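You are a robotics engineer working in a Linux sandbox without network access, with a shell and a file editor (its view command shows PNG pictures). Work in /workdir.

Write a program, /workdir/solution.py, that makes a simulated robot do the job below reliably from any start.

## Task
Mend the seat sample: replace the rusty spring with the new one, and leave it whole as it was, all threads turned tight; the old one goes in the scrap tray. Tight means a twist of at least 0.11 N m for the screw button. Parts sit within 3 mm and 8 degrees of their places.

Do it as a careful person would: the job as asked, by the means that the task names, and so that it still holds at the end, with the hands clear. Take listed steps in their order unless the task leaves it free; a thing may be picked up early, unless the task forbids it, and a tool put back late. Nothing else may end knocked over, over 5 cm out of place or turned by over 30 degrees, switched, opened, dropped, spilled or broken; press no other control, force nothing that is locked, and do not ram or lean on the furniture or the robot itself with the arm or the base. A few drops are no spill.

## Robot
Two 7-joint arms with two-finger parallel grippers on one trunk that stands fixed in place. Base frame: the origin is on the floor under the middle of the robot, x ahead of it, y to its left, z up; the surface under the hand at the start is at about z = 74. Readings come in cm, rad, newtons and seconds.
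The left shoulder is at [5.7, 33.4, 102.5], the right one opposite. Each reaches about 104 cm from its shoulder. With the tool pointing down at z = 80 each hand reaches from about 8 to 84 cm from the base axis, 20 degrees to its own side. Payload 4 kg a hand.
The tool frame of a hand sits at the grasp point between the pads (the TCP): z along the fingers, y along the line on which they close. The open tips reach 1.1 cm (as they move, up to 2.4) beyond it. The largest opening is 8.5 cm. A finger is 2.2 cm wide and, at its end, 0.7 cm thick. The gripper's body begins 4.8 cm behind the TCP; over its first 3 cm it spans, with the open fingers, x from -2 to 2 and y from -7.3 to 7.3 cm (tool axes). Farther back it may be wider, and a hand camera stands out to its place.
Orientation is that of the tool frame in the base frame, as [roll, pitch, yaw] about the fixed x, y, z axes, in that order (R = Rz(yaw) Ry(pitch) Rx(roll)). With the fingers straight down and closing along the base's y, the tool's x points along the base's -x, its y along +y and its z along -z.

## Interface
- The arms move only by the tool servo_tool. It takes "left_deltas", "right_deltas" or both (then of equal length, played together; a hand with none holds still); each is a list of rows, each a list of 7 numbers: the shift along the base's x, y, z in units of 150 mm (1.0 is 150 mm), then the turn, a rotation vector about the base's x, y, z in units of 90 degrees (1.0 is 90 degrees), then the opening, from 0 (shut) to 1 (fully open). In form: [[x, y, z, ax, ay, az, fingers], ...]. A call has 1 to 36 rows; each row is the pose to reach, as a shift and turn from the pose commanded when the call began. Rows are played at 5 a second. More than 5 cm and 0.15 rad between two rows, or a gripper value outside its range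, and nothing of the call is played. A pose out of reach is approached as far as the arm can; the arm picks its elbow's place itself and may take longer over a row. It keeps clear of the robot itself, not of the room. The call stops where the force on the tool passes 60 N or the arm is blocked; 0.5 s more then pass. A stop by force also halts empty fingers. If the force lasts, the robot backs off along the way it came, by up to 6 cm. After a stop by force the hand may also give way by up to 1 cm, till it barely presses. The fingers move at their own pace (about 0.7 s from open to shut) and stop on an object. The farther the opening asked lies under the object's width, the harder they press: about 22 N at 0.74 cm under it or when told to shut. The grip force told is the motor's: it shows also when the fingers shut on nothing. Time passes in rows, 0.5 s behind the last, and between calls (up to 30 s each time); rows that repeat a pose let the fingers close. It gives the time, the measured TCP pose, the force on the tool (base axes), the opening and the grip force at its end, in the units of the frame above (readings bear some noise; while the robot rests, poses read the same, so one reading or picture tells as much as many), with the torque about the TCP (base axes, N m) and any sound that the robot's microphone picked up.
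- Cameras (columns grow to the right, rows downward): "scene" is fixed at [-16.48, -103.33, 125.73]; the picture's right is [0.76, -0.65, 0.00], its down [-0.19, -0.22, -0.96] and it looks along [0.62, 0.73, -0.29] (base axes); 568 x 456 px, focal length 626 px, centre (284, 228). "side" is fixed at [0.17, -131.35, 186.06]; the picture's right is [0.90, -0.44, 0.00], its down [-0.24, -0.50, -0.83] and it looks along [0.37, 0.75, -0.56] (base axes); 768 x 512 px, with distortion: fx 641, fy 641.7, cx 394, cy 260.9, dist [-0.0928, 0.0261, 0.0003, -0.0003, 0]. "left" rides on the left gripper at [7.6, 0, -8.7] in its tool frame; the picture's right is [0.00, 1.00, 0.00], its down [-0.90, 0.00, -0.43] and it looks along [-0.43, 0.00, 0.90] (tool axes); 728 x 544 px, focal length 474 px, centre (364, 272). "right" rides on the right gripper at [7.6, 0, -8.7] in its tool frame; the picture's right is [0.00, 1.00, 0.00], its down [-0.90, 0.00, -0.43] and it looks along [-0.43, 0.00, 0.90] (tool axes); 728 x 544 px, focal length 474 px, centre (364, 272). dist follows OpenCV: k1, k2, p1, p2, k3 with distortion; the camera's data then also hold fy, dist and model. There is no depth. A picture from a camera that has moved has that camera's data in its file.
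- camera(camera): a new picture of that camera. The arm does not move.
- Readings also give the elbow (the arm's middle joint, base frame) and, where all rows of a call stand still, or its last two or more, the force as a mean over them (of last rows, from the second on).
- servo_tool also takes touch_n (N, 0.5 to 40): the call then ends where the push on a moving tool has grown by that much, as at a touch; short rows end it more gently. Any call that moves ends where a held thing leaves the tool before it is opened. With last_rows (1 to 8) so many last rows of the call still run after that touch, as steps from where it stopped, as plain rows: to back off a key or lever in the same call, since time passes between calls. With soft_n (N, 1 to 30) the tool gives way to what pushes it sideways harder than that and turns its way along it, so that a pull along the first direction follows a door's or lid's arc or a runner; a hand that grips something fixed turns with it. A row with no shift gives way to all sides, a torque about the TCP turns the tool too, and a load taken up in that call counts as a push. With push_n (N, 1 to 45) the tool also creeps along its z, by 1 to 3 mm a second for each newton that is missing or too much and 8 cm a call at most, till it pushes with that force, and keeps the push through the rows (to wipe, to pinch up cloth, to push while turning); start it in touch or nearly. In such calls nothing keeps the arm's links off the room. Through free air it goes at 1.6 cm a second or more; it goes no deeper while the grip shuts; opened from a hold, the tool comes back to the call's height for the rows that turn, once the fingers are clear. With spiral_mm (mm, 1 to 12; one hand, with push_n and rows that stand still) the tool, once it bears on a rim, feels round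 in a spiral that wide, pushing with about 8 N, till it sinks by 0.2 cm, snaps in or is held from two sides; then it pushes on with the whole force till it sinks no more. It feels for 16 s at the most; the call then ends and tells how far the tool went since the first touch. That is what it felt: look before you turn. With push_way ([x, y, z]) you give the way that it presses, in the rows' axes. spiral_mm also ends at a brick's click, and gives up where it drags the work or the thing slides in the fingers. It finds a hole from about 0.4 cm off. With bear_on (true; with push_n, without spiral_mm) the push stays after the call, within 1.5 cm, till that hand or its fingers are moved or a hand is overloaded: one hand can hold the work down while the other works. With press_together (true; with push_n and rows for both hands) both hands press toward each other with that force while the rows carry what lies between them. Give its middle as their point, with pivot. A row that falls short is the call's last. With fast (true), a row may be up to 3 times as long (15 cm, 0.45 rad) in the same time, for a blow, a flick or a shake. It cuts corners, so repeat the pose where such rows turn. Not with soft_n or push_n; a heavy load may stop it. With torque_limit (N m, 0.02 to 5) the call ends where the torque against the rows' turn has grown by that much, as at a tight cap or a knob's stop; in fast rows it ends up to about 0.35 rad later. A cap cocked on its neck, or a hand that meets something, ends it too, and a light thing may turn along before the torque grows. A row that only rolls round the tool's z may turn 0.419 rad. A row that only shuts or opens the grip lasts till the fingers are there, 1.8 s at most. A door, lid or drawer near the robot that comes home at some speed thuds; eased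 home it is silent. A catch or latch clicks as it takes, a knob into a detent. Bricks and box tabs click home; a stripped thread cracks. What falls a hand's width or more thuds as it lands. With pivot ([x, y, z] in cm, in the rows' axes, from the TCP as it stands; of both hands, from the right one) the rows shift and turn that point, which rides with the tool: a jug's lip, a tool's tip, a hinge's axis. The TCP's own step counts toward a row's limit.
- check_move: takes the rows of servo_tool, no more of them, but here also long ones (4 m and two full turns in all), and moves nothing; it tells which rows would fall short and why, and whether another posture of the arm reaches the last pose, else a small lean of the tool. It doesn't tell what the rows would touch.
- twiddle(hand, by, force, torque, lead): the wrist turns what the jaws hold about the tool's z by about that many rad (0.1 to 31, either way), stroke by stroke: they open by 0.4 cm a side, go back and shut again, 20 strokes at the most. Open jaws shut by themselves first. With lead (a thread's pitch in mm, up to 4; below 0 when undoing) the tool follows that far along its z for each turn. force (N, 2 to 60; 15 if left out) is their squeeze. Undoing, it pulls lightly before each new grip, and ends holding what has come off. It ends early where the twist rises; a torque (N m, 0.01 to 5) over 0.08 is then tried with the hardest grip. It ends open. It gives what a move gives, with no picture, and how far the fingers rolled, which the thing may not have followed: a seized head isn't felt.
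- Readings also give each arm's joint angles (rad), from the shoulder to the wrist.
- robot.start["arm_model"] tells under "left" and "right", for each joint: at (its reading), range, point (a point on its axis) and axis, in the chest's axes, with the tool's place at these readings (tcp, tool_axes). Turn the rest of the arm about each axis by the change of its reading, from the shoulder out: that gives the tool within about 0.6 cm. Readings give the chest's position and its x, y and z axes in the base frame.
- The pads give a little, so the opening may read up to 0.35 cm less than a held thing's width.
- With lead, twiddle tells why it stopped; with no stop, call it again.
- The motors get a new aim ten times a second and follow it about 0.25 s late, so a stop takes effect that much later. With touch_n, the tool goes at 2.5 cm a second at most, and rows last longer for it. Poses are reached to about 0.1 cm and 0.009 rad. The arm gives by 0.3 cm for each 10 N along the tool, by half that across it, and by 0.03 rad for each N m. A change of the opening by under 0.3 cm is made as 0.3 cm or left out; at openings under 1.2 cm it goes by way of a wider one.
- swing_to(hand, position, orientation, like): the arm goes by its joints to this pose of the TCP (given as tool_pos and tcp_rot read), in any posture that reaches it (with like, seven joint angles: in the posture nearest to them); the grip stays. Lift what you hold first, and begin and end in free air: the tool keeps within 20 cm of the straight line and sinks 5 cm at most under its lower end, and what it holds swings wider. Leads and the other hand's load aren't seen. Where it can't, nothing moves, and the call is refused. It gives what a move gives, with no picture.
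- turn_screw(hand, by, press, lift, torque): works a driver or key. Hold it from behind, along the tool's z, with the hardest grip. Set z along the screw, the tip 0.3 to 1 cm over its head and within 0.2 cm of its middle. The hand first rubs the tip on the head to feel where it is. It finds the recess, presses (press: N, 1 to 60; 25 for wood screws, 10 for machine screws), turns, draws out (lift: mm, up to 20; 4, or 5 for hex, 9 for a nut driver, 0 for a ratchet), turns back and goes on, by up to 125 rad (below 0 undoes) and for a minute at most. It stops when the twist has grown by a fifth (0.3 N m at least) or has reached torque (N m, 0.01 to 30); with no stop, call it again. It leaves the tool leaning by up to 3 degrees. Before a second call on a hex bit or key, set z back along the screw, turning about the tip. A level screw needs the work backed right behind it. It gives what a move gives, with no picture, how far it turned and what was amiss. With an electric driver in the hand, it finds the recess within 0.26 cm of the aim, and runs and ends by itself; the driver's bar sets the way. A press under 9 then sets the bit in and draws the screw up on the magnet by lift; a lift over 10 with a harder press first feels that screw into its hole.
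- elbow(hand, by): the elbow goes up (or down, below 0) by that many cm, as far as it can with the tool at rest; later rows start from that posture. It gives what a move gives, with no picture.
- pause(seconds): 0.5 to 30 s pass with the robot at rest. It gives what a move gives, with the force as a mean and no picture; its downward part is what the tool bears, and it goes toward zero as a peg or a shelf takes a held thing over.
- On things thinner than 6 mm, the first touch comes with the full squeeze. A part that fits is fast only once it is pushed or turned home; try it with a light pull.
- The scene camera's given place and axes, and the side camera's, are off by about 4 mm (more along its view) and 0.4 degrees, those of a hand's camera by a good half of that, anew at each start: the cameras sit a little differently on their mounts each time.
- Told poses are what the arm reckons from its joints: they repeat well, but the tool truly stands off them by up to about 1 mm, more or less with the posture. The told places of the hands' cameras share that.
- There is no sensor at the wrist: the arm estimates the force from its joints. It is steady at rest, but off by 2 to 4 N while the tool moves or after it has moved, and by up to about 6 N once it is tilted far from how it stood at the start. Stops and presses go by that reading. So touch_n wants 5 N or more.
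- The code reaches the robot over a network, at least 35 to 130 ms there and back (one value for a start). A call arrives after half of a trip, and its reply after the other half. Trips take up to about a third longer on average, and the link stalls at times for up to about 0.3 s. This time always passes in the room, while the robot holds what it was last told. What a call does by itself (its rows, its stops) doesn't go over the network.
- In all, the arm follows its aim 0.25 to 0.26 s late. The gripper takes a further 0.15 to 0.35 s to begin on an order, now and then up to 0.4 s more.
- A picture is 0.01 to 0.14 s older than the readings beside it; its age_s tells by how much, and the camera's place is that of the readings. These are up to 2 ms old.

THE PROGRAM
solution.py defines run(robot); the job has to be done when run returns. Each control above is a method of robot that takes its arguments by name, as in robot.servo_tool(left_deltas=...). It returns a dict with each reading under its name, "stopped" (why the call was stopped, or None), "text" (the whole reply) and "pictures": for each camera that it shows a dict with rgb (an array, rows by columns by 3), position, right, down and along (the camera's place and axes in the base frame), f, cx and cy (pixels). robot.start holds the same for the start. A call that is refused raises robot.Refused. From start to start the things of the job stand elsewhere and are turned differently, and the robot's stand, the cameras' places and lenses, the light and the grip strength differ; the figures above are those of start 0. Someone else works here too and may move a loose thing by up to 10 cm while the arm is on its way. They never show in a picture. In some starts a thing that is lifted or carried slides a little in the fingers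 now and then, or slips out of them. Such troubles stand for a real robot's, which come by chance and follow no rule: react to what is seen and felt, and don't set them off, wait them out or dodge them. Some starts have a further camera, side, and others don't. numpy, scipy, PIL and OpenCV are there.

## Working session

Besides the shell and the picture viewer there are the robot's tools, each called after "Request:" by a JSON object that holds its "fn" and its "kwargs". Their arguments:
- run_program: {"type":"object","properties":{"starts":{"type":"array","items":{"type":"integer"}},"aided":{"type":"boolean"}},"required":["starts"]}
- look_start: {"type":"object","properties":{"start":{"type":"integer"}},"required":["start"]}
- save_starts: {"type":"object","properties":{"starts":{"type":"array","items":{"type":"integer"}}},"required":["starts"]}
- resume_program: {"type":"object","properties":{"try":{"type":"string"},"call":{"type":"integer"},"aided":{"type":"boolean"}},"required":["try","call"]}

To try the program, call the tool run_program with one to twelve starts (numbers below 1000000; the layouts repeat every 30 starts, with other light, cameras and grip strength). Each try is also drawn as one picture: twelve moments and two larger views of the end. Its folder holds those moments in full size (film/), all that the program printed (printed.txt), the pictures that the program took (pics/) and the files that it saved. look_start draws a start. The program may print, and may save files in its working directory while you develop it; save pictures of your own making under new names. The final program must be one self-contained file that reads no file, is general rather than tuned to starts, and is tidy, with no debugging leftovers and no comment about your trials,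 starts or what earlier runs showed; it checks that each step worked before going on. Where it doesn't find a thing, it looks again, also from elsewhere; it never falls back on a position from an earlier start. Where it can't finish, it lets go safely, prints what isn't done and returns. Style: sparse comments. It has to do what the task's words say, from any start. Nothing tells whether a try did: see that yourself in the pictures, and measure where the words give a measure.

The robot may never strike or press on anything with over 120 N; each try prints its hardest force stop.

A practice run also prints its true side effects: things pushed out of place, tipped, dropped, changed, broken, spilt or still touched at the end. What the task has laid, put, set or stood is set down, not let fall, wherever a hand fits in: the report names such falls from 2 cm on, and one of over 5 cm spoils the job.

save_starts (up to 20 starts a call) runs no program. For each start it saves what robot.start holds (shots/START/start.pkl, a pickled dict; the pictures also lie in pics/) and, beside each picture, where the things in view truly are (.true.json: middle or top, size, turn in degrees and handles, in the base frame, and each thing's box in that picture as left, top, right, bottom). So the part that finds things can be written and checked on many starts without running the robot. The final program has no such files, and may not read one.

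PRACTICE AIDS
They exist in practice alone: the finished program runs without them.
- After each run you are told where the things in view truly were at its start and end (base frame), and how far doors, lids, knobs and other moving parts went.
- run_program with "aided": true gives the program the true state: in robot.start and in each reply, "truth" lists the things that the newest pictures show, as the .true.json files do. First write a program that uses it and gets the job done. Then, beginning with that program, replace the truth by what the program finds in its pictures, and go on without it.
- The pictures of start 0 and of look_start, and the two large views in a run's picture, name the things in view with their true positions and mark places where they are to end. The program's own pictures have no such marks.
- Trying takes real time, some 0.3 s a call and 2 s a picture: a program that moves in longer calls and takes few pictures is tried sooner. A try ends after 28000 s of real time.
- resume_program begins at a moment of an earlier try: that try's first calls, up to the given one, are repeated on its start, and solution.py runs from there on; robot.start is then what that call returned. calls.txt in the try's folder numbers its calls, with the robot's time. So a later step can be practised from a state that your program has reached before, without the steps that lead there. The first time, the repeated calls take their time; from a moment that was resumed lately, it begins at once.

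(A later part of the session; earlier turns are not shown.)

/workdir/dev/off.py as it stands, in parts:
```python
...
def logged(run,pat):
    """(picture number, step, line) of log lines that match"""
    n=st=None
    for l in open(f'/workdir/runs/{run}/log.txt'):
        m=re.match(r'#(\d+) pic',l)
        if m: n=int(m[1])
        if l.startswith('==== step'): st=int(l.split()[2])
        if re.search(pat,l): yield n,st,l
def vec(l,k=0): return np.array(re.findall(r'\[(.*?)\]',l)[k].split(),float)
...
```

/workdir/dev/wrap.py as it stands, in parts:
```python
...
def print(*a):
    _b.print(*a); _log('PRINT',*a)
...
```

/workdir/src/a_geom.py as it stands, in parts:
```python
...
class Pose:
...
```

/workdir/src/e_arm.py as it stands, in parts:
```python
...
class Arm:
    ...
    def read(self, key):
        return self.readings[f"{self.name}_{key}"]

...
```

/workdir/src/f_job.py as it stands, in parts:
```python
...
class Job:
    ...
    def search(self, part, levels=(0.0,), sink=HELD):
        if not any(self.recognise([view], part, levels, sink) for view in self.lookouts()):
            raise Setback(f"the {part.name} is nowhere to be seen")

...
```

```bash
cd /workdir && ls runs | grep -E '^(030|029|028|021)' | tr '\n' ' '; echo; cat dev/sl.sh; grep -n -E 'fit_held|ease|PRINT|==== step' runs/030_start121/log.txt | sed -n 12,50p | cut -c1-210; cat dev/off.py
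```

```text
021_start31 021_start32 021_start35 021_start37 021_start38 021_start41 021_start42 021_start44 021_start45 021_start46 021_start48 021_start49 028_start101 028_start118 028_start13 028_start2 028_start28 028_start5 028_start6 028_start8 029_start1 029_start12 029_start19 029_start26 029_start3 029_start7 030_start121 030_start122 030_start123 030_start124 030_start125 030_start126 030_start127 030_start128 030_start129 030_start130 030_start131 030_start132 
#!/bin/bash
# sl.sh RUN from to : compact slide view
awk -v a="${2:-0}" -v b="${3:-99}" '/^==== step/{s=$3} s>=a&&s<=b' /workdir/runs/$1/log.txt | python3 -c "
import sys,re
o=''
for l in sys.stdin:
    m=re.match(r'\s+ease (\w+) to (\S+) size (\S+) lag \[(.*?)\] slip (\S+) pitch (\S+) gf (\S+)',l)
    if m: a,b=map(float,m[4].split()); o+=f\" {float(m[2]):.1f}{'' if m[3]=='0.0' else '~'}({a:.1f},{b:.1f} s{float(m[5]):.1f} p{float(m[6]):.0f})\".replace('0.','.')
    elif l.startswith('===='): o+='\n'+l[5:].strip()+':'
    elif l.startswith('PRINT'): o+=' !'+l.split(': ')[-1].strip()[-30:]+'\n   '
    elif 'CHANGED' in l and len(sys.argv)>1: o+=' H'+l.strip()[2:-8]
print(o)" $4
316:     ease cove to 19.13 size 0.0 lag [-0.01  0.07] slip -0.01 pitch -0.5 gf 32.2
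320:     fit_held cover pad hold=[-0.01  0.    2.34] rot=[-0.   -0.45  0.02] world=[60.49  8.48 93.83] h=89.99 tilt=0.37 m=0.99 s=0.28
321:     ease cove to 19.90 size 0.0 lag [ 0.05 -0.03] slip -0.01 pitch -0.4 gf 32.0
331:     fit_held cover pad hold=[-0.   -0.    2.34] rot=[ 0.   -0.22  0.  ] world=[74.   16.99 75.88] h=90.01 tilt=0.20 m=0.94 s=0.28
341:==== step 4 take off the soft foam pad at call 221
372:     fit_held soft foam pad hold=[ 0.04 -0.02  2.47] rot=[-0.    2.68  0.07] world=[60.47  8.51 89.68] h=89.85 tilt=2.70 m=0.98 s=0.29
373:     ease soft to 15.98 size 0.0 lag [ 0.37 -0.83] slip 0.12 pitch 2.7 gf 3.1
377:     fit_held soft foam pad hold=[ 0.06 -0.01  2.49] rot=[-0.    4.11  0.03] world=[60.49  8.55 89.79] h=89.78 tilt=1.57 m=0.97 s=0.30
378:     ease soft to 15.98 size 0.07 lag [ 0.23 -0.46] slip 0.14 pitch 4.1 gf 2.8
382:     fit_held soft foam pad hold=[ 0.06 -0.01  2.51] rot=[0.01 4.01 0.34] world=[60.47  8.56 89.83] h=89.86 tilt=0.31 m=0.95 s=0.30
383:     ease soft to 15.98 size 0.12 lag [-0.03 -0.13] slip 0.16 pitch 4.0 gf 2.9
387:     fit_held soft foam pad hold=[ 0.05 -0.01  2.49] rot=[0.01 3.59 0.45] world=[60.45  8.47 90.69] h=89.85 tilt=0.54 m=0.96 s=0.30
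388:     ease soft to 16.77 size 0.0 lag [-0.13  0.11] slip 0.15 pitch 3.6 gf 2.5
392:     fit_held soft foam pad hold=[ 0.05 -0.01  2.49] rot=[0.01 3.54 0.46] world=[60.51  8.56 91.49] h=89.90 tilt=0.32 m=0.95 s=0.30
393:     ease soft to 17.55 size 0.0 lag [-0.04  0.06] slip 0.15 pitch 3.5 gf 2.9
397:     fit_held soft foam pad hold=[ 0.05 -0.01  2.51] rot=[0.02 3.36 0.64] world=[60.47  8.44 92.21] h=89.94 tilt=0.27 m=0.94 s=0.29
398:     ease soft to 18.33 size 0.0 lag [-0.11  0.  ] slip 0.16 pitch 3.4 gf 2.8
402:     fit_held soft foam pad hold=[ 0.07 -0.01  2.5 ] rot=[0.01 4.54 0.6 ] world=[60.53  8.53 93.04] h=89.98 tilt=0.94 m=0.98 s=0.30
403:     ease soft to 19.12 size 0.0 lag [ 0.2  -0.21] slip 0.15 pitch 4.5 gf 2.6
407:     fit_held soft foam pad hold=[ 0.07 -0.01  2.5 ] rot=[0.01 4.55 0.6 ] world=[60.54  8.48 93.83] h=89.99 tilt=0.25 m=0.98 s=0.30
408:     ease soft to 19.90 size 0.0 lag [ 0.06 -0.05] slip 0.16 pitch 4.5 gf 3.0
417:     fit_held soft foam pad hold=[ 0.06 -0.01  2.48] rot=[0.01 4.49 0.48] world=[74.1  17.01 77.8 ] h=90.11 tilt=0.10 m=0.98 s=0.30
427:==== step 5 take off the firm foam pad at call 269
458:     fit_held firm foam pad hold=[-0.   0.   2.5] rot=[-0.   -0.01 -0.02] world=[60.46  8.51 87.9 ] h=90.03 tilt=0.22 m=1.00 s=0.27
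459:     ease firm to 14.21 size 0.0 lag [-0.19 -0.29] slip 0.15 pitch -0.0 gf 2.6
463:     fit_held firm foam pad hold=[0.  0.  2.5] rot=[-0.    0.07 -0.  ] world=[60.49  8.52 88.15] h=90.01 tilt=0.30 m=1.00 s=0.27
464:     ease firm to 14.21 size 0.07 lag [ 0.08 -0.05] slip 0.15 pitch 0.1 gf 2.9
468:     fit_held firm foam pad hold=[0.  0.  2.5] rot=[-0.    0.09  0.01] world=[60.53  8.53 88.92] h=90.01 tilt=0.33 m=0.99 s=0.27
469:     ease firm to 15.02 size 0.0 lag [ 0.04 -0.1 ] slip 0.15 pitch 0.1 gf 3.0
473:     fit_held firm foam pad hold=[0.   0.   2.51] rot=[-0.    0.1   0.01] world=[60.46  8.42 89.76] h=90.00 tilt=0.20 m=1.00 s=0.28
474:     ease firm to 15.84 size 0.0 lag [-0.04  0.04] slip 0.16 pitch 0.1 gf 2.9
478:     fit_held firm foam pad hold=[0.  0.  2.5] rot=[-0.    0.12  0.  ] world=[60.54  8.46 90.56] h=90.01 tilt=0.19 m=0.99 s=0.27
479:     ease firm to 16.65 size 0.0 lag [-0.05  0.02] slip 0.15 pitch 0.1 gf 3.2
483:     fit_held firm foam pad hold=[0.  0.  2.5] rot=[-0.    0.11  0.01] world=[60.49  8.47 91.38] h=90.01 tilt=0.20 m=0.99 s=0.27
484:     ease firm to 17.46 size 0.0 lag [-0.05  0.03] slip 0.15 pitch 0.1 gf 2.6
488:     fit_held firm foam pad hold=[0.  0.  2.5] rot=[-0.    0.11  0.01] world=[60.5   8.46 92.21] h=90.01 tilt=0.20 m=0.99 s=0.27
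489:     ease firm to 18.27 size 0.0 lag [-0.03  0.05] slip 0.15 pitch 0.1 gf 2.9
493:     fit_held firm foam pad hold=[0.  0.  2.5] rot=[-0.    0.11  0.01] world=[60.49  8.47 93.  ] h=90.00 tilt=0.20 m=1.00 s=0.27
494:     ease firm to 19.09 size 0.0 lag [-0.05  0.03] slip 0.15 pitch 0.1 gf 2.6
import pickle,json,glob,sys,os
src=''.join(open(f).read() for f in sorted(glob.glob('/workdir/src/[a-y]_*.py')))
open('/tmp/whole.py','w').write(src)
exec(compile(src,'/tmp/whole.py','exec'))
np.set_printoptions(precision=3,suppress=True,linewidth=200)
_View=View
def View(p,tool,w,mount,wood):
    if np.linalg.norm(mount.p)<2: mount=mount*tool.inverse()*Pose(p['position'],np.transpose([p[k] for k in('right','down','along')]))
    return _View(p,tool,w,mount,wood)
def toolof(r,h): return Pose(r[h+'_tool_pos'],Rotation.from_euler('xyz',r[h+'_tcp_rot']).as_matrix())
def startview(s,h,mount=Pose()):
    st=pickle.load(open(f'/workdir/shots/{s}/start.pkl','rb')); p=st['pictures'][h]
    return View(p,toolof(st,h),st[h+'_gripper_width'],mount,table_colour(p['rgb']))
def starttruth(s):
    T=[]
    for c in('left','right','scene','side'):
        f=f'/workdir/shots/{s}/pics/000_{c}.true.json'
        if os.path.exists(f):
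            for t in json.load(open(f))['things']:
                if not any(u['name']==t['name'] and u['centre']==t['centre'] for u in T): T.append(t)
    return T
def oldview(path,s,mount=Pose(),h='left'):
    p=pickle.load(open('/workdir/runs/'+path+'.pkl','rb')); st=pickle.load(open(f'/workdir/shots/{s}/start.pkl','rb'))
    v=View(p,toolof(p['read'],h),p['read'][h+'_gripper_width'],mount,table_colour(st['pictures'][h]['rgb'])); v.truth=p['truth']; v.read=p['read']
    return v
def canvas(v,s=1,gamma=1): return cv2.resize((255*(v.rgb[...,::-1]/255)**gamma).astype(np.uint8),None,fx=s,fy=s,interpolation=cv2.INTER_CUBIC)
def dots(im,uv,s=1,c=(0,0,255),r=1):
    for u in uv:
        if abs(u).max()<3000: cv2.circle(im,tuple(np.round(((u+.5)*s-.5)*16).astype(int)),int(r*16),c,-1,cv2.LINE_AA,4)
def overlay(v,pose,model,s=1,im=None,c=(0,0,255),gamma=1,nar=0):
    im=canvas(v,s,gamma) if im is None else im
    pose=pose*Pose(R=np.diag([1,1-nar,1]))
    for e in model(v,pose): dots(im,v.project(pose(e.points)),s,c)
    return im
def grid(ims,cols,out='/tmp/m.png',scale=1):
    h=max(i.shape[0] for i in ims);w=max(i.shape[1] for i in ims)
    M=np.zeros((-(-len(ims)//cols)*h,cols*w,3),np.uint8)
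    for k,i in enumerate(ims): M[k//cols*h:k//cols*h+i.shape[0],k%cols*w:k%cols*w+i.shape[1]]=i
    cv2.imwrite(out,cv2.resize(M,None,fx=scale,fy=scale,interpolation=cv2.INTER_AREA))
def around(im,v,X,r,s):
    u=((v.project(np.array(X,float))+.5)*s).astype(int)+600; im=cv2.copyMakeBorder(im,600,600,600,600,0)
    u=np.clip(u,r,[im.shape[1]-r,im.shape[0]-r])
    return im[u[1]-r:u[1]+r,u[0]-r:u[0]+r]
PAL={'wood':(120,180,220),'yellow':(0,255,255),'pink':(200,120,255),'blue':(255,100,0),'green':(0,200,0),'grey':(200,200,200),'rust':(0,80,200),'red':(0,0,255)}
def classes(v):
    im=np.zeros(v.rgb.shape,np.uint8)
    for k,c in PAL.items(): im[v.mask(k)>0]=c
    im[v.open==0]//=3
    return im
_M={}
def mount_of(s,h='left'):
    if (s,h) not in _M: _M[s,h]=find_mount(startview(s,h))
    return _M[s,h]
def runview(run,n):
    d=pickle.load(open(f'/workdir/runs/{run}/v{n}.pkl','rb')); p=dict(d['cam'])
    ns=sorted(int(os.path.basename(f)[1:-4]) for f in glob.glob(f'/workdir/runs/{run}/v*.pkl'))
    fs=[f for f in sorted(glob.glob(f'/workdir/runs/{run}/pics/*.png')) if not os.path.basename(f).startswith('000')]
    fs.sort(key=lambda f:int(os.path.basename(f).split('_')[0])); f=[fs[-len(ns):][ns.index(n)]]
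    p['rgb']=cv2.imread(f[0])[...,::-1].copy()
    M=Pose(*d['mount']) if d['mount'] else Pose()
    if d['mount'] and np.linalg.norm(M.p)<2:
        for k in ns:
            e=pickle.load(open(f'/workdir/runs/{run}/v{k}.pkl','rb'))
            if e['hand']==d['hand']: M=M*Pose(*e['tool']).inverse()*Pose(e['cam']['position'],np.transpose([e['cam'][k] for k in('right','down','along')])); break
    v=View(p,Pose(*d['tool']),d['width'],M,d['wood'] if d['wood'] is not None else table_colour(p['rgb'])); v.truth=d['truth']; v.hold=d['hold']; v.width=d['width']
    return v
class _Rb: pass
def newjob(s=0):
    r=_Rb(); r.start=pickle.load(open(f'/workdir/shots/{s}/start.pkl','rb')); return Job(r)

import re
def logged(run,pat):
    """(picture number, step, line) of log lines that match"""
    n=st=None
    for l in open(f'/workdir/runs/{run}/log.txt'):
        m=re.match(r'#(\d+) pic',l)
        if m: n=int(m[1])
        if l.startswith('==== step'): st=int(l.split()[2])
        if re.search(pat,l): yield n,st,l
def vec(l,k=0): return np.array(re.findall(r'\[(.*?)\]',l)[k].split(),float)
def posed(l): return upright(vec(l),np.radians(float(re.search(r'h=(\S+)',l)[1])))
def loadjob(run,k):
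    st=pickle.load(open(f'/workdir/runs/{run}/state{k}.pkl','rb')); job=newjob(0)
    def dec(e):
        if e[0]=='Pose': return Pose(e[1],e[2])
        if e[0]=='Part': return [p for p in job.parts if p.name==e[1]][0]
        if e[0]=='list': return [dec(x) for x in e[1]]
        return e[1]
    for k,v in st['job'].items(): setattr(job,k,dec(v))
    job.table.__dict__.update(st['table'])
    for p in job.parts:
        for k,v in st['parts'][p.name].items(): setattr(p,k,dec(v))
    return job
```

```bash
cd /workdir && cat src/a_geom.py src/b_see.py
```

```text
"""Mends the seat sample: buttons off, pads off, springs swapped, pads on, buttons tight.

Lengths are in cm and angles in rad. A part's own frame has its origin in the middle of
its foot, z up and, for long parts, x along its length.
"""
import itertools
from dataclasses import dataclass

import cv2
import numpy as np
from scipy.spatial.transform import Rotation

UP = np.array([0.0, 0.0, 1.0])
HAND_LENGTH = 31.0


def turn(vector):
    return Rotation.from_rotvec(vector).as_matrix()


def turn_vector(matrix):
    return Rotation.from_matrix(matrix).as_rotvec()


def wrap(angle):
    return (angle + np.pi) % (2 * np.pi) - np.pi


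def ramp(count):
    return np.arange(1, count + 1) / count


class Pose:
    def __init__(self, p=(0, 0, 0), R=np.eye(3)):
        self.p = np.array(p, float)
        self.R = np.array(R, float)

    def __call__(self, points):
        return np.asarray(points, float) @ self.R.T + self.p

    def __mul__(self, other):
        return Pose(self(other.p), self.R @ other.R)

    def __add__(self, shift):
        return Pose(self.p + shift, self.R)

    def inverse(self):
        return Pose(-self.p @ self.R, self.R.T)

    @property
    def heading(self):
        return np.arctan2(self.R[1, 0], self.R[0, 0])

    @property
    def tilt(self):
        return np.arccos(min(1.0, abs(self.R[2, 2])))


def upright(p, heading=0.0):
    return Pose(p, turn(heading * UP))


def pitched(angle):
    return Pose(R=turn((0, angle, 0)))


def rolled(angle):
    return Pose(R=turn((angle, 0, 0)))


def leaning(pivot, vector):
    return Pose(pivot, turn(vector)) * Pose(np.negative(pivot))


def pointing_down(p, heading):
    """Tool pose with the fingers straight down and the camera toward the heading."""
    return Pose(p, turn(heading * UP) @ np.diag([1.0, -1.0, -1.0]))


def erect(tool):
    """The tool pose without any large lean."""
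    return tool if tool.tilt < 0.25 else pointing_down(tool.p, tool.heading)


def finger_reach(opening):
    """How far the finger tips stand beyond the TCP."""
    return np.sqrt(5.7 ** 2 - (opening / 2 - 0.55) ** 2) - 3.24


def hand_points(opening):
    """Points on the outside of the hand and wrist, in the tool frame."""
    tip, inner = finger_reach(opening), opening / 2
    half = np.concatenate([
        box((-1.1, 1.1), (inner, inner + 0.75), (tip,)),
        box((-0.7, 0.7), (inner + 1.6,), (tip - 1.2,)),
        box((-2, 2), (inner + 1.0, inner + 2.8), (tip - 3.5,)),
        box((-2, 2), (0, 2.5, 5, 7.3), (-4.8,)),
        box((-4.2, 4.2), (0, 2.5), (-7.5,)),
        box((-10.3, -8, -5.5, 5.5, 8, 10.3), (0, 2.3), (-6.8,)),
        box((-8, -4, 4, 8), (4.8,), (-13.5,)),
    ])
    return np.concatenate([half, half * (1, -1, 1), lathe([(-21, 5.5), (-HAND_LENGTH, 8)], 8)])


def shortfall(points, floor):
    """How far the points must be lifted to keep off the floor."""
    return max(0.0, floor + 0.08 - points[:, 2].min())


def box(xs, ys, zs):
    return np.array([(x, y, z) for x in xs for y in ys for z in zs], float)


def rounded_box(length, width, height, radius):
    corners = box((-1, 1), (-1, 1), (-1, 1))
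    ways = box(*[(0, 0.5, 1)] * 3)[1:]
    ways /= np.linalg.norm(ways, axis=1, keepdims=True)
    core = np.array([length, width, height]) / 2 - radius
    return (corners[:, None] * (core + radius * ways)).reshape(-1, 3) + height / 2 * UP


def lathe(profile, count=36):
    angles = np.arange(count) * 2 * np.pi / count
    return np.array([(r * np.cos(a), r * np.sin(a), z) for z, r in profile for a in angles])


# Colours as ranges of log(red/green), log(blue/green) and brightness, all relative to the table.
COLOURS = {
    "wood": ((-0.12, 0.10), (-0.24, 0.20), (-0.75, 9)),
    "yellow": ((-0.17, 0.14), (-3, -0.33), (-1.4, 9)),
    "pink": ((0.0, 0.32), (0.24, 0.55), (-0.95, 9)),
    "blue": ((-1.2, -0.32), (0.45, 1.1), (-1.3, 9)),
    "green": ((-0.8, -0.28), (-0.25, 0.22), (-1.3, 9)),
    "grey": ((-0.27, -0.06), (0.20, 0.52), (-1.25, 9)),
    "rust": ((0.16, 0.75), (-0.8, 0.05), (-1.9, 9)),
    "red": ((0.36, 2.0), (-0.08, 0.7), (-2.0, 9)),
}


def log_colour(rgb):
    level = np.log(cv2.GaussianBlur(rgb.astype(np.float32), (0, 0), 0.8) + 2)
    return np.dstack([level[..., 0] - level[..., 1], level[..., 2] - level[..., 1], level[..., 1]])


def table_colour(rgb):
    """The commonest warm colour in the picture."""
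    colours = log_colour(rgb)[::3, ::3].reshape(-1, 3)
    middle = np.array([0.2, -0.38, 5.1])
    for spread in (1.0, 0.6, 0.6):
        near = (np.abs(colours - middle) < spread * np.array([0.2, 0.22, 0.9])).all(1)
        if near.any():
            middle = np.median(colours[near], axis=0)
    return middle


def sample(image, uv, outside=0):
    uv = uv.astype(np.float32)
    return cv2.remap(image, uv[..., 0], uv[..., 1], cv2.INTER_LINEAR, borderValue=outside)


class View:
    """A hand camera's picture; mount is the camera's pose in the tool frame."""

    def __init__(self, picture, tool, opening, mount, table):
        self.camera = tool * mount
        self.tool = tool
        self.focal = picture["f"]
        self.centre = np.array([picture["cx"], picture["cy"]]) - 0.5
        self.rgb = cv2.GaussianBlur(picture["rgb"].astype(np.float32), (0, 0), 0.7)
        self.colour = log_colour(picture["rgb"]) - table
        self.masks = {}
        self.glare = (self.rgb.max(2) > 244).astype(np.float32)
        self.open = np.zeros(self.rgb.shape[:2], np.float32)
        self.open[3:-3, 3:-3] = 1
        inner, tip = opening / 2 - 0.03, finger_reach(opening)
        for side in (1, -1):
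            for solid in (box((-1.2, 1.25), (inner, inner + 1.0), (tip + 0.1, tip - 3.9)),
                          box((-0.9, 0.9), (inner + 0.5, inner + 1.8), (tip - 0.6, tip - 4.5)),
                          box((-1.0, 1.6), (inner + 0.3, 8.0), (tip - 3.2, -6.0))):
                self.hide(tool(solid * (1, side, 1)))

    def hide(self, points):
        cv2.fillConvexPoly(self.open, cv2.convexHull(self.project(points).astype(np.int32)), 0)

    def project(self, points):
        local = (points - self.camera.p) @ self.camera.R
        return self.centre + self.focal * local[..., :2] / np.maximum(local[..., 2:], 0.5)

    def mask(self, name):
        if name not in self.masks:
            low, high = np.array(COLOURS[name]).T
            self.masks[name] = ((self.colour > low) & (self.colour < high)).all(2).astype(np.float32)
        return self.masks[name]

    def nearest_edges(self, uv, normals, reach, inside):
        """Signed distance along each normal to the likeliest edge, and that edge's strength.

        inside names the colour behind the edge, or is "dark" for the darker side, or None.
        """
        steps = np.arange(-reach - 4, reach + 4.1, 0.5)
        lines = uv[:, None] + normals[:, None] * steps[:, None]
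        along = normals[:, None, ::-1] * (1, -1)
        profile = np.sqrt(sum(sample(self.rgb, lines + k * along) for k in (-1, 0, 1)) / 3)
        change = profile[:, 10:-6] - profile[:, 6:-10]
        strength = np.maximum(change.sum(2), 0) / 1.7 if inside == "dark" else np.linalg.norm(change, axis=2)
        steps = steps[8:-8]
        score = np.minimum(strength, 1.5 + 0.2 * strength) * np.exp(-0.5 * (steps / reach) ** 2)
        gate = np.ones_like(score)
        if inside in COLOURS:
            match = sample(self.mask(inside), lines)
            maybe = np.maximum(match, 0.5 * sample(self.glare, lines))
            gate = (maybe[:, :-16] + maybe[:, 3:-13]) / 2 * (1 - 0.35 * (match[:, 16:] + match[:, 13:-3]))
        peak = np.zeros(score.shape, bool)
        peak[:, 1:-1] = (strength[:, 1:-1] >= strength[:, :-2]) & (strength[:, 1:-1] > strength[:, 2:])
        rows, best = np.arange(len(uv)), np.argmax(score * gate * peak, axis=1)
        left, top, right = (strength[rows, np.clip(best + k, 0, len(steps) - 1)] for k in (-1, 0, 1))
        between = 0.25 * (right - left) / np.maximum(2 * top - left - right, 1e-6)
        return steps[best] + np.clip(between, -0.25, 0.25), top * (gate * peak)[rows, best]


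@dataclass
class Edges:
    """Points on a model's edges, with the next point along each so that the inside lies to its right."""
    points: np.ndarray
    ahead: np.ndarray
    inside: str

    def in_picture(self, view, pose):
        uv = view.project(pose(self.points))
        normals = (view.project(pose(self.ahead)) - uv)[:, ::-1] * (1, -1)
        return uv, normals / (np.linalg.norm(normals, axis=1, keepdims=True) + 1e-9)


def trace(view, pose, corners, spacing, inside):
    """Edge points at even steps in the picture along the line through the corners."""
    steps = np.diff(view.project(pose(corners)), axis=0)
    run = np.r_[0, np.cumsum(np.linalg.norm(steps, axis=1))]
    count = int(np.clip(run[-1] / spacing, 4, 600))
    at = (np.arange(count) + 0.5) * run[-1] / count
    points, ahead = (np.array([np.interp(at + k, run, c) for c in corners.T]).T for k in (0, 0.3))
    return Edges(points, ahead, inside)


def silhouette(view, pose, solid, inside, spacing=4.0):
    uv = view.project(pose(solid)).astype(np.float32)
    loop = cv2.convexHull(uv, returnPoints=False)[:, 0]
    return trace(view, pose, solid[np.r_[loop, loop[0]]], spacing, inside)


@dataclass
class Fit:
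    """match is the share of the edges in view that were found; sure also needs them to fix every direction."""
    pose: Pose
    match: float = 0.0
    sure: float = 0.0
    seen: float = 0.0


def fit(views, start, model, spread, reaches, pivot=(0, 0, 0), width=1.0, masked=True):
    """Moves a model until its edges lie on those in the pictures.

    model(view, pose) lists its Edges. spread is how far off the start may be: shifts along
    the model's axes, turns about them, and a change of width, the model's scale along y.
    """
    def moved(state, scaled=True):
        x = state * spread
        pose = start * Pose(x[:3] + pivot, turn(x[3:6])) * Pose(np.negative(pivot))
        return pose * Pose(R=np.diag([1, width + x[6], 1])) if scaled else pose

    def misses(state):
        pose = moved(state)
        return np.concatenate([((view.project(pose(points)) - uv) * normals).sum(1)
                               for view, points, uv, normals, _ in found])

    state = np.zeros(7)
    for reach in reaches:
        found, total, pose = [], 0, moved(state)
        for view in views:
            for edges in model(view, pose):
                uv, normals = edges.in_picture(view, pose)
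                keep = np.minimum(*(sample(view.open, (uv + k * normals)[None])[0] for k in (-2, 2))) > 0.99
                keep |= not masked
                total += len(uv)
                if keep.any():
                    uv, normals = uv[keep], normals[keep]
                    offset, strength = view.nearest_edges(uv, normals, reach, edges.inside)
                    found.append((view, edges.points[keep], uv + normals * offset[:, None], normals, strength))
        if not found:
            return Fit(start)
        clear = np.clip(np.concatenate([item[4] for item in found]) / 0.25 - 0.5, 0, 1)
        for scale in np.array([0.5, 0.3, 0.2, 0.15]) * reach + 0.2:
            miss = misses(state)
            slopes = np.array([misses(state + step) - miss for step in np.eye(7) * 1e-3]).T / 1e-3
            trust = clear / (1 + (miss / scale) ** 2) ** 2 / (2 * scale) ** 2
            state -= np.linalg.solve(slopes.T * trust @ slopes + np.eye(7), slopes.T @ (trust * miss) + state)
    good = clear * (np.abs(misses(state)) < 0.65 * reaches[-1])
    ways = np.concatenate([normals @ view.camera.R[:2, :2].T for view, _, _, normals, _ in found])
    ways /= np.linalg.norm(ways, axis=1, keepdims=True) + 1e-9
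    worst = np.linalg.eigvals(np.linalg.solve(ways.T @ ways + np.eye(2), ways.T * good @ ways)).real.min()
    return Fit(moved(state, scaled=False), good.mean(), np.sqrt(good.mean() * max(worst, 0)),
               len(good) / total)
```

```bash
cd /workdir && cat > dev/yw.py <<'E'
"""yw.py RUNGLOB : per slide: first/extreme in-hand yaw, extreme pitch, eases, wiggles, trouble"""
import sys,re,glob,numpy as np
rows=[]
for d in sorted(sum([glob.glob('/workdir/runs/'+g) for g in sys.argv[1:]],[])):
    out=[];cur=None;last=None
    def close(tag=''):
        global cur
        if cur:
            y=np.array(cur['yaw']);p=np.array(cur['pitch'])
            rows.append((d,cur['n'],cur['up'],y[np.argmax(abs(y))],abs(p).max(),len(y),cur['w'],tag))
            if cur['n']!='cove': out.append(f"{cur['n'][:2]}{'^' if cur['up'] else 'v'}y{y[np.argmax(abs(y))]:+.1f} p{abs(p).max():.0f} w{cur['w']}{tag}")
        cur=None
    for l in open(d+'/log.txt'):
        if l.startswith('==== step'): close(); st=int(l.split()[2])
        m=re.match(r'\s+fit_held .* pad hold=\[(.*?)\] rot=\[(.*?)\]',l)
        if m: last=np.array(m[2].split(),float)
        m=re.match(r'\s+ease (\w+) to (\S+) size (\S+) lag',l)
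        if m:
            cur=cur or dict(n=m[1],up=st<8,yaw=[],pitch=[],w=0)
            cur['yaw'].append(last[2]);cur['pitch'].append(last[1]);cur['w']+=m[3]!='0.0'
        if l.startswith('PRINT'): close('!' if 'stick' in l else 'L' if 'not in the hand' in l else '?')
    close(); print(d.split('/')[-1][:3],d.split('start')[-1],' | '.join(out))
R=[r for r in rows if r[1]!='cove']
for lo,hi in((0,.15),(.15,.3),(.3,.6),(.6,1),(1,9)):
    s=[r for r in R if lo<=abs(r[3])<hi]
    if s: print(lo,hi,len(s),'pitch',np.mean([r[4] for r in s]).round(1),'wiggles',np.mean([r[6] for r in s]).round(1),'stuck',sum(r[7]=='!' for r in s),'lost',sum(r[7]=='L' for r in s))
E
python3 dev/yw.py '030_*' '028_*' '021_*'
```

```text
021 31 so^y-1.0 p4 w3! | so^y+0.2 p2 w2 | fi^y-0.3 p1 w0 | fe^y+0.2 p1 w1 | fevy-0.1 p0 w1 | fivy+0.4 p2 w1 | sovy-0.3 p0 w1
021 32 so^y+0.7 p1 w1 | fi^y+0.1 p0 w0 | fe^y+0.3 p1 w1 | fevy-0.2 p1 w1 | fivy+0.3 p3 w2 | sovy+0.5 p1 w2
021 35 so^y-0.2 p3 w1 | fi^y+0.1 p0 w0 | fe^y-0.1 p1 w0 | fevy+0.2 p1 w1 | fivy-0.1 p0 w1 | sovy+0.4 p4 w4
021 37 so^y+0.9 p7 w3 | fi^y-0.1 p0 w0 | fe^y+0.4 p1 w1L
021 38 so^y+0.4 p2 w2 | fi^y+0.1 p0 w0 | fe^y-0.2 p1 w0 | fevy+0.4 p1 w1 | fivy+0.4 p1 w1 | sovy+0.6 p1 w2
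021 41 so^y+0.4 p2 w2 | fi^y+0.5 p3 w2 | fe^y+0.3 p1 w1 | fevy+0.5 p2 w2 | fivy+0.9 p9 w4! | fivy+1.0 p10 w5! | fivy+0.8 p11 w5! | fivy+0.3 p9 w5! | fivy+0.3 p13 w5! | fivy+0.4 p14 w5! | fivy+0.3 p9 w2?
021 42 so^y-0.1 p0 w0 | fi^y+0.1 p0 w1 | fe^y+1.2 p8 w4 | fevy+0.2 p0 w1 | fivy-0.3 p1 w1 | sovy-0.1 p1 w1
021 44 so^y+2.9 p8 w6 | fi^y+1.1 p8 w5 | fe^y+0.7 p1 w2 | fevy+1.5 p4 w3 | fivy+0.8 p6 w3! | fivy+0.7 p11 w5! | fivy+0.8 p14 w5! | fivy+4.2 p13 w7 | sovy+0.8 p5 w2
021 45 so^y+0.4 p1 w1L | fi^y+0.0 p0 w0 | fe^y-0.1 p1 w1 | fevy+0.1 p0 w1 | fivy-0.4 p1 w1 | sovy+0.5 p1 w1
021 46 so^y+0.0 p0 w0 | fi^y-0.1 p0 w0 | fe^y+0.3 p9 w4 | fevy+0.1 p1 w1 | fivy+0.1 p1 w1 | sovy-0.3 p0 w1
021 48 so^y-0.2 p0 w0 | fi^y+0.1 p0 w0 | fe^y+0.7 p5 w4! | fe^y+0.2 p1 w0 | fevy-0.3 p1 w1 | fivy+0.3 p2 w2 | sovy-0.2 p1 w1
021 49 so^y+0.5 p1 w1 | fi^y-0.1 p0 w0 | fe^y+0.3 p8 w3 | fevy+0.2 p2 w1 | fivy+0.6 p5 w1 | sovy+0.4 p1 w1
028 101 so^y+0.3 p10 w4! | so^y+0.1 p1 w1 | fi^y+0.1 p3 w1 | fe^y+0.3 p2 w2 | fevy+0.3 p1 w1 | fivy-0.5 p4 w3 | sovy+1.0 p7 w3
028 118 so^y+1.6 p2 w3? | fi^y+0.3 p1 w0 | fe^y+0.2 p1 w2 | fevy-0.5 p1 w1 | fivy+0.2 p0 w1 | sovy-0.1 p1 w1
028 13 so^y+1.9 p4 w5! | so^y+2.1 p4 w2 | fi^y+0.2 p0 w1 | fe^y-0.1 p1 w1
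028 2 so^y+0.4 p0 w1 | fi^y-0.5 p6 w3! | fi^y-0.5 p6 w3? | fe^y-0.3 p1 w0 | fevy+0.3 p1 w1 | fivy-0.7 p4 w2 | sovy+0.3 p1 w2
028 28 so^y+0.7 p1 w0 | fi^y+1.4 p16 w5! | fi^y+1.0 p17 w1 | fe^y+1.5 p16 w6! | fe^y+0.3 p1 w1?
028 5 so^y+0.6 p2 w2? | fi^y-0.2 p7 w3! | fi^y+0.1 p1 w1 | fe^y-0.3 p2 w1 | fevy-0.2 p1 w1 | fivy-0.3 p1 w1 | sovy+0.3 p0 w1
028 6 so^y+0.6 p1 w0 | fi^y+0.3 p2 w1 | fe^y+0.3 p1 w1? | fevy+0.4 p4 w2 | fivy+0.1 p0 w1 | sovy+0.8 p9 w4! | sovy+0.6 p8 w5! | sovy+1.0 p7 w3
028 8 so^y+1.0 p1 w2 | fi^y-0.2 p0 w0 | fe^y+0.3 p1 w1 | fevy+0.3 p0 w1 | fivy+0.3 p8 w4 | sovy+0.4 p1 w1
030 121 so^y+0.6 p5 w2 | fi^y-0.0 p0 w1 | fe^y+0.3 p1 w1 | fevy+0.1 p0 w1 | fivy+0.3 p1 w1 | sovy+0.5 p1 w1
030 122 so^y+0.5 p2 w1 | fi^y-0.1 p3 w1 | fe^y+1.2 p15 w3! | fe^y-0.2 p1 w1 | fevy+0.3 p6 w3 | fivy+0.3 p1 w2 | sovy+0.4 p0 w1
030 123 so^y+0.9 p3 w4 | fi^y+0.1 p0 w1 | fe^y+0.6 p1 w1 | fevy+1.4 p9 w4 | fivy+1.0 p3 w2 | sovy+0.6 p1 w1
030 124 so^y+0.4 p1 w1 | fi^y+0.1 p0 w1 | fe^y+0.3 p0 w1 | fevy-0.3 p1 w1 | fivy+0.1 p0 w1 | sovy+0.6 p6 w3! | sovy+1.7 p11 w6
030 125 so^y+1.0 p4 w2 | fi^y-0.3 p0 w1 | fe^y+0.1 p1 w1 | fevy+0.2 p1 w1 | fivy+0.2 p1 w1 | sovy+1.5 p9 w4
030 126 so^y+0.8 p2 w2 | fi^y+0.2 p0 w0 | fe^y+0.7 p2 w1 | fevy+0.2 p0 w1 | fivy+0.4 p1 w1 | sovy+0.8 p1 w1
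030 127 so^y+0.3 p0 w1 | fi^y+0.1 p0 w1 | fe^y-0.1 p1 w1 | fevy+0.1 p1 w2 | fivy+0.1 p0 w1 | sovy+0.4 p1 w1
030 128 
030 129 so^y+1.0 p5 w3 | fi^y+0.1 p0 w0 | fe^y-0.1 p1 w1 | fevy+0.1 p5 w3 | fivy+0.7 p3 w1 | sovy+1.4 p12 w5!
030 130 so^y+1.7 p7 w4 | fi^y-0.4 p1 w1 | fe^y+0.2 p1 w0 | fevy+0.3 p1 w1 | fivy+0.1 p1 w2 | sovy+0.3 p2 w1
030 131 so^y+0.7 p1 w1 | fi^y-0.1 p1 w1 | fe^y-0.2 p0 w1 | fevy+0.3 p1 w1 | fivy+0.1 p0 w1 | sovy+0.2 p1 w1
030 132 so^y+0.4 p1 w1 | fi^y-0.3 p6 w3 | fe^y+0.2 p0 w1 | fevy+0.2 p1 w1 | fivy-0.1 p0 w1 | sovy+0.3 p1 w1
0 0.15 41 pitch 0.7 wiggles 0.8 stuck 0 lost 0
0.15 0.3 49 pitch 1.5 wiggles 1.1 stuck 2 lost 0
0.3 0.6 59 pitch 2.6 wiggles 1.7 stuck 5 lost 2
0.6 1 25 pitch 4.9 wiggles 2.6 stuck 9 lost 0
1 9 23 pitch 8.4 wiggles 3.9 stuck 6 lost 0
```

```bash
cd /workdir && cat > /tmp/t1.py <<'E'
exec(open('/workdir/dev/off.py').read())
import sys
run,steps=sys.argv[1],[int(a) for a in sys.argv[2:]]
first=True
for n,st,l in logged(run,r'fit_held .* pad|inspect|PRINT'):
    if st not in steps: continue
    if 'fit_held' not in l: print(l.rstrip()[:100]); continue
    d=pickle.load(open(f'/workdir/runs/{run}/v{n}.pkl','rb'))
    name=re.search(r'fit_held (.*) hold',l)[1]
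    t=[t for t in d['truth'] if t['name']==name]
    if first and t: print(t[0]); print([u['name'] for u in d['truth']]); first=False
    b=[u for u in d['truth'] if u['name']=='seat base']
    T=Pose(*d['tool'])
    print(n,'tool',T.p.round(2),f"h={np.degrees(T.heading):.2f}",'hold',vec(l,0),'rot',vec(l,1),'est',vec(l,2),re.search(r' h=(\S+)',l)[1],'| true',t and (t[0]['centre'],t[0]['yaw'],t[0]['tilt']),b and (b[0]['centre'][:2],b[0]['yaw']),'w',d['width'])
E
python3 /tmp/t1.py 030_start130 4 | cut -c1-250; python3 /tmp/t1.py 030_start122 6 | cut -c1-250 | tail -n +3
```

```text
     inspect [65.51  8.48 73.97] h=90.03 tilt=0.00
{'name': 'soft foam pad', 'centre': [65.5, 8.6, 90.6], 'size': [29.6, 5.5, 1.6], 'yaw': -90.0, 'tilt': 1, 'foot_top_z': [89.6, 91.6]}
['frame block', 'frame block', 'seat slat', 'spring', 'spring', 'spring', 'spring', 'edge foam block', 'edge foam block', 'felt pad', 'firm foam pad', 'soft foam pad', 'cover pad', 'screw button', 'screw button', 'rusty spring']
251 tool [65.47  8.51 92.19] h=89.90 hold [ 0.01 -0.02  2.53] rot [-0.    0.76  0.16] est [65.45  8.53 89.66] 89.73 | true ([65.5, 8.6, 90.6], -90.0, 1) [] w 4.84
253 tool [65.53  8.55 92.42] h=89.90 hold [ 0.03 -0.02  2.54] rot [-0.    2.12  0.12] est [65.5   8.54 89.88] 89.77 | true ([65.5, 8.6, 90.8], -90.0, 1) [] w 4.84
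255 tool [65.53  8.54 92.43] h=90.18 hold [ 0.04 -0.02  2.58] rot [0.   2.9  0.44] est [65.5   8.49 89.85] 89.73 | true ([65.5, 8.6, 90.8], -90.0, 0) [] w 4.84
257 tool [65.55  8.53 93.32] h=90.58 hold [ 0.07 -0.02  2.58] rot [0.01 4.64 0.81] est [65.53  8.47 90.74] 89.77 | true ([65.5, 8.5, 91.7], -90.0, 2) [] w 4.84
259 tool [65.48  8.59 93.28] h=90.81 hold [ 0.07 -0.02  2.55] rot [0.01 4.88 0.95] est [65.47  8.47 90.73] 89.88 | true ([65.5, 8.5, 91.7], -90.0, 0) [] w 4.84
261 tool [65.53  8.67 93.99] h=91.10 hold [ 0.09 -0.02  2.61] rot [0.02 6.07 1.31] est [65.52  8.53 91.38] 89.80 | true ([65.5, 8.6, 92.4], -90.0, 1) [] w 4.84
263 tool [65.52  8.71 94.08] h=91.39 hold [ 0.09 -0.02  2.6 ] rot [0.03 6.18 1.6 ] est [65.5   8.53 91.48] 89.76 | true ([65.5, 8.6, 92.5], -90.0, 1) [] w 4.84
265 tool [65.57  8.67 94.97] h=91.39 hold [ 0.09 -0.02  2.61] rot [0.03 6.37 1.59] est [65.55  8.49 92.36] 89.79 | true ([65.6, 8.5, 93.4], -90.0, 1) [] w 4.84
267 tool [65.49  8.69 95.66] h=91.67 hold [ 0.1  -0.02  2.63] rot [0.03 6.72 1.72] est [65.49  8.5  93.04] 89.98 | true ([65.5, 8.6, 94.1], -90.0, 1) [] w 4.84
269 tool [65.5   8.71 96.45] h=91.79 hold [0.09 0.   2.62] rot [0.04 5.85 1.6 ] est [65.51  8.49 93.84] 90.18 | true ([65.5, 8.6, 94.9], -90.0, 1) [] w 4.88
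274 tool [52.06  8.98 80.33] h=92.19 hold [ 0.09 -0.01  2.59] rot [0.02 6.41 1.52] est [52.05  8.8  77.75] 90.66 | true ([52.1, 8.9, 78.7], -89.0, 1) [] w 4.84
['frame block', 'frame block', 'seat slat', 'spring', 'spring', 'spring', 'spring', 'edge foam block', 'edge foam block', 'felt pad', 'firm foam pad', 'soft foam pad', 'cover pad', 'screw button', 'screw button', 'rusty spring']
334 tool [55.55 13.43 89.38] h=90.13 hold [-0.   -0.01  2.35] rot [ 0.   -0.08  0.05] est [55.54 13.44 87.03] 90.08 | true ([55.5, 13.5, 87.7], -90.0, 1) [] w 4.87
336 tool [55.49 13.43 90.18] h=90.18 hold [-0.   -0.01  2.32] rot [ 0.   -0.19  0.07] est [55.49 13.44 87.86] 90.11 | true ([55.5, 13.5, 88.5], -90.0, 1) [] w 4.87
338 tool [55.54 13.47 91.05] h=90.07 hold [-0.   -0.    2.37] rot [ 0.   -0.34  0.13] est [55.54 13.48 88.68] 89.94 | true ([55.5, 13.6, 89.4], -90.0, 1) [] w 4.87
340 tool [55.53 13.41 91.94] h=90.07 hold [-0.   -0.    2.36] rot [-0.   -0.29  0.13] est [55.53 13.42 89.58] 89.94 | true ([55.5, 13.5, 90.3], -90.0, 1) [] w 4.87
342 tool [55.54 13.38 92.81] h=90.41 hold [ 0.01 -0.    2.41] rot [-0.    0.55  0.36] est [55.54 13.41 90.4 ] 90.05 | true ([55.5, 13.5, 91.1], -90.0, 2) [] w 4.87
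344 tool [55.53 13.42 93.67] h=90.70 hold [ 0.05 -0.    2.44] rot [-0.01  5.15  0.72] est [55.52 13.44 91.22] 89.97 | true ([55.5, 13.5, 92.0], -90.0, 5) [] w 4.87
346 tool [55.51 13.57 93.69] h=90.87 hold [ 0.1  -0.01  2.52] rot [-0.03  9.12  0.95] est [55.5  13.45 91.17] 89.91 | true ([55.5, 13.5, 92.0], -90.0, 5) [] w 4.87
348 tool [55.53 13.74 93.79] h=90.99 hold [ 0.14 -0.02  2.5 ] rot [-0.05 12.89  1.05] est [55.5  13.48 91.3 ] 89.87 | true ([55.5, 13.5, 92.1], -90.0, 6) [] w 4.87
350 tool [55.51 13.82 93.75] h=91.27 hold [ 0.16 -0.02  2.5 ] rot [-0.05 15.1   1.2 ] est [55.48 13.42 91.28] 90.00 | true ([55.5, 13.4, 92.1], -90.0, 4) [] w 4.87
PRINT Trying to take off the felt pad: the felt pad sticks on the rods and slips in the fingers
     inspect [55.49 13.47 73.95] h=90.02 tilt=0.00
     inspect [55.52 13.45 73.95] h=90.01 tilt=0.00
383 tool [55.53 13.39 89.29] h=90.01 hold [-0.   -0.01  2.53] rot [ 0.   -0.28 -0.06] est [55.53 13.38 86.76] 90.07 | true ([55.5, 13.5, 87.5], -90.0, 0) [] w 4.93
385 tool [55.54 13.47 89.5 ] h=89.90 hold [-0.   -0.01  2.54] rot [ 0.   -0.36 -0.23] est [55.52 13.47 86.96] 90.13 | true ([55.5, 13.5, 87.7], -90.0, 0) [] w 4.93
387 tool [55.49 13.48 90.41] h=89.90 hold [-0.01  0.    2.56] rot [-0.   -0.67 -0.14] est [55.49 13.48 87.85] 90.04 | true ([55.5, 13.6, 88.6], -90.0, 0) [] w 4.93
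389 tool [55.53 13.35 91.24] h=89.90 hold [-0.01  0.    2.56] rot [-0.   -0.67 -0.13] est [55.52 13.38 88.68] 90.03 | true ([55.5, 13.5, 89.5], -90.0, 1) [] w 4.93
391 tool [55.45 13.44 92.1 ] h=89.90 hold [-0.01  0.    2.57] rot [-0.   -0.58 -0.14] est [55.44 13.47 89.53] 90.04 | true ([55.4, 13.5, 90.3], -90.0, 1) [] w 4.93
393 tool [55.54 13.39 93.01] h=89.90 hold [-0.01  0.    2.56] rot [-0.   -0.69 -0.16] est [55.53 13.41 90.45] 90.06 | true ([55.5, 13.5, 91.2], -90.0, 1) [] w 4.93
395 tool [55.54 13.4  93.83] h=89.90 hold [-0.01 -0.    2.55] rot [-0.   -0.77 -0.13] est [55.53 13.42 91.28] 90.03 | true ([55.5, 13.5, 92.0], -90.0, 1) [] w 4.93
397 tool [55.54 13.45 94.73] h=89.90 hold [-0.01 -0.    2.55] rot [-0.   -0.74 -0.12] est [55.55 13.49 92.18] 90.01 | true ([55.5, 13.6, 92.9], -90.0, 1) [] w 4.93
399 tool [55.54 13.45 95.52] h=89.90 hold [-0.01  0.    2.55] rot [-0.   -0.7  -0.12] est [55.55 13.49 92.97] 90.01 | true ([55.6, 13.5, 93.7], -90.0, 1) [] w 4.93
401 tool [55.48 13.44 96.38] h=89.90 hold [-0.01  0.    2.55] rot [-0.   -0.71 -0.1 ] est [55.48 13.45 93.83] 90.00 | true ([55.5, 13.5, 94.6], -90.0, 0) [] w 4.93
406 tool [42.09 12.84 83.62] h=90.01 hold [0.   0.01 2.57] rot [ 0.    0.04 -0.17] est [42.09 12.87 81.05] 90.18 | true ([42.1, 13.0, 81.8], -90.0, 1) [] w 4.93
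```

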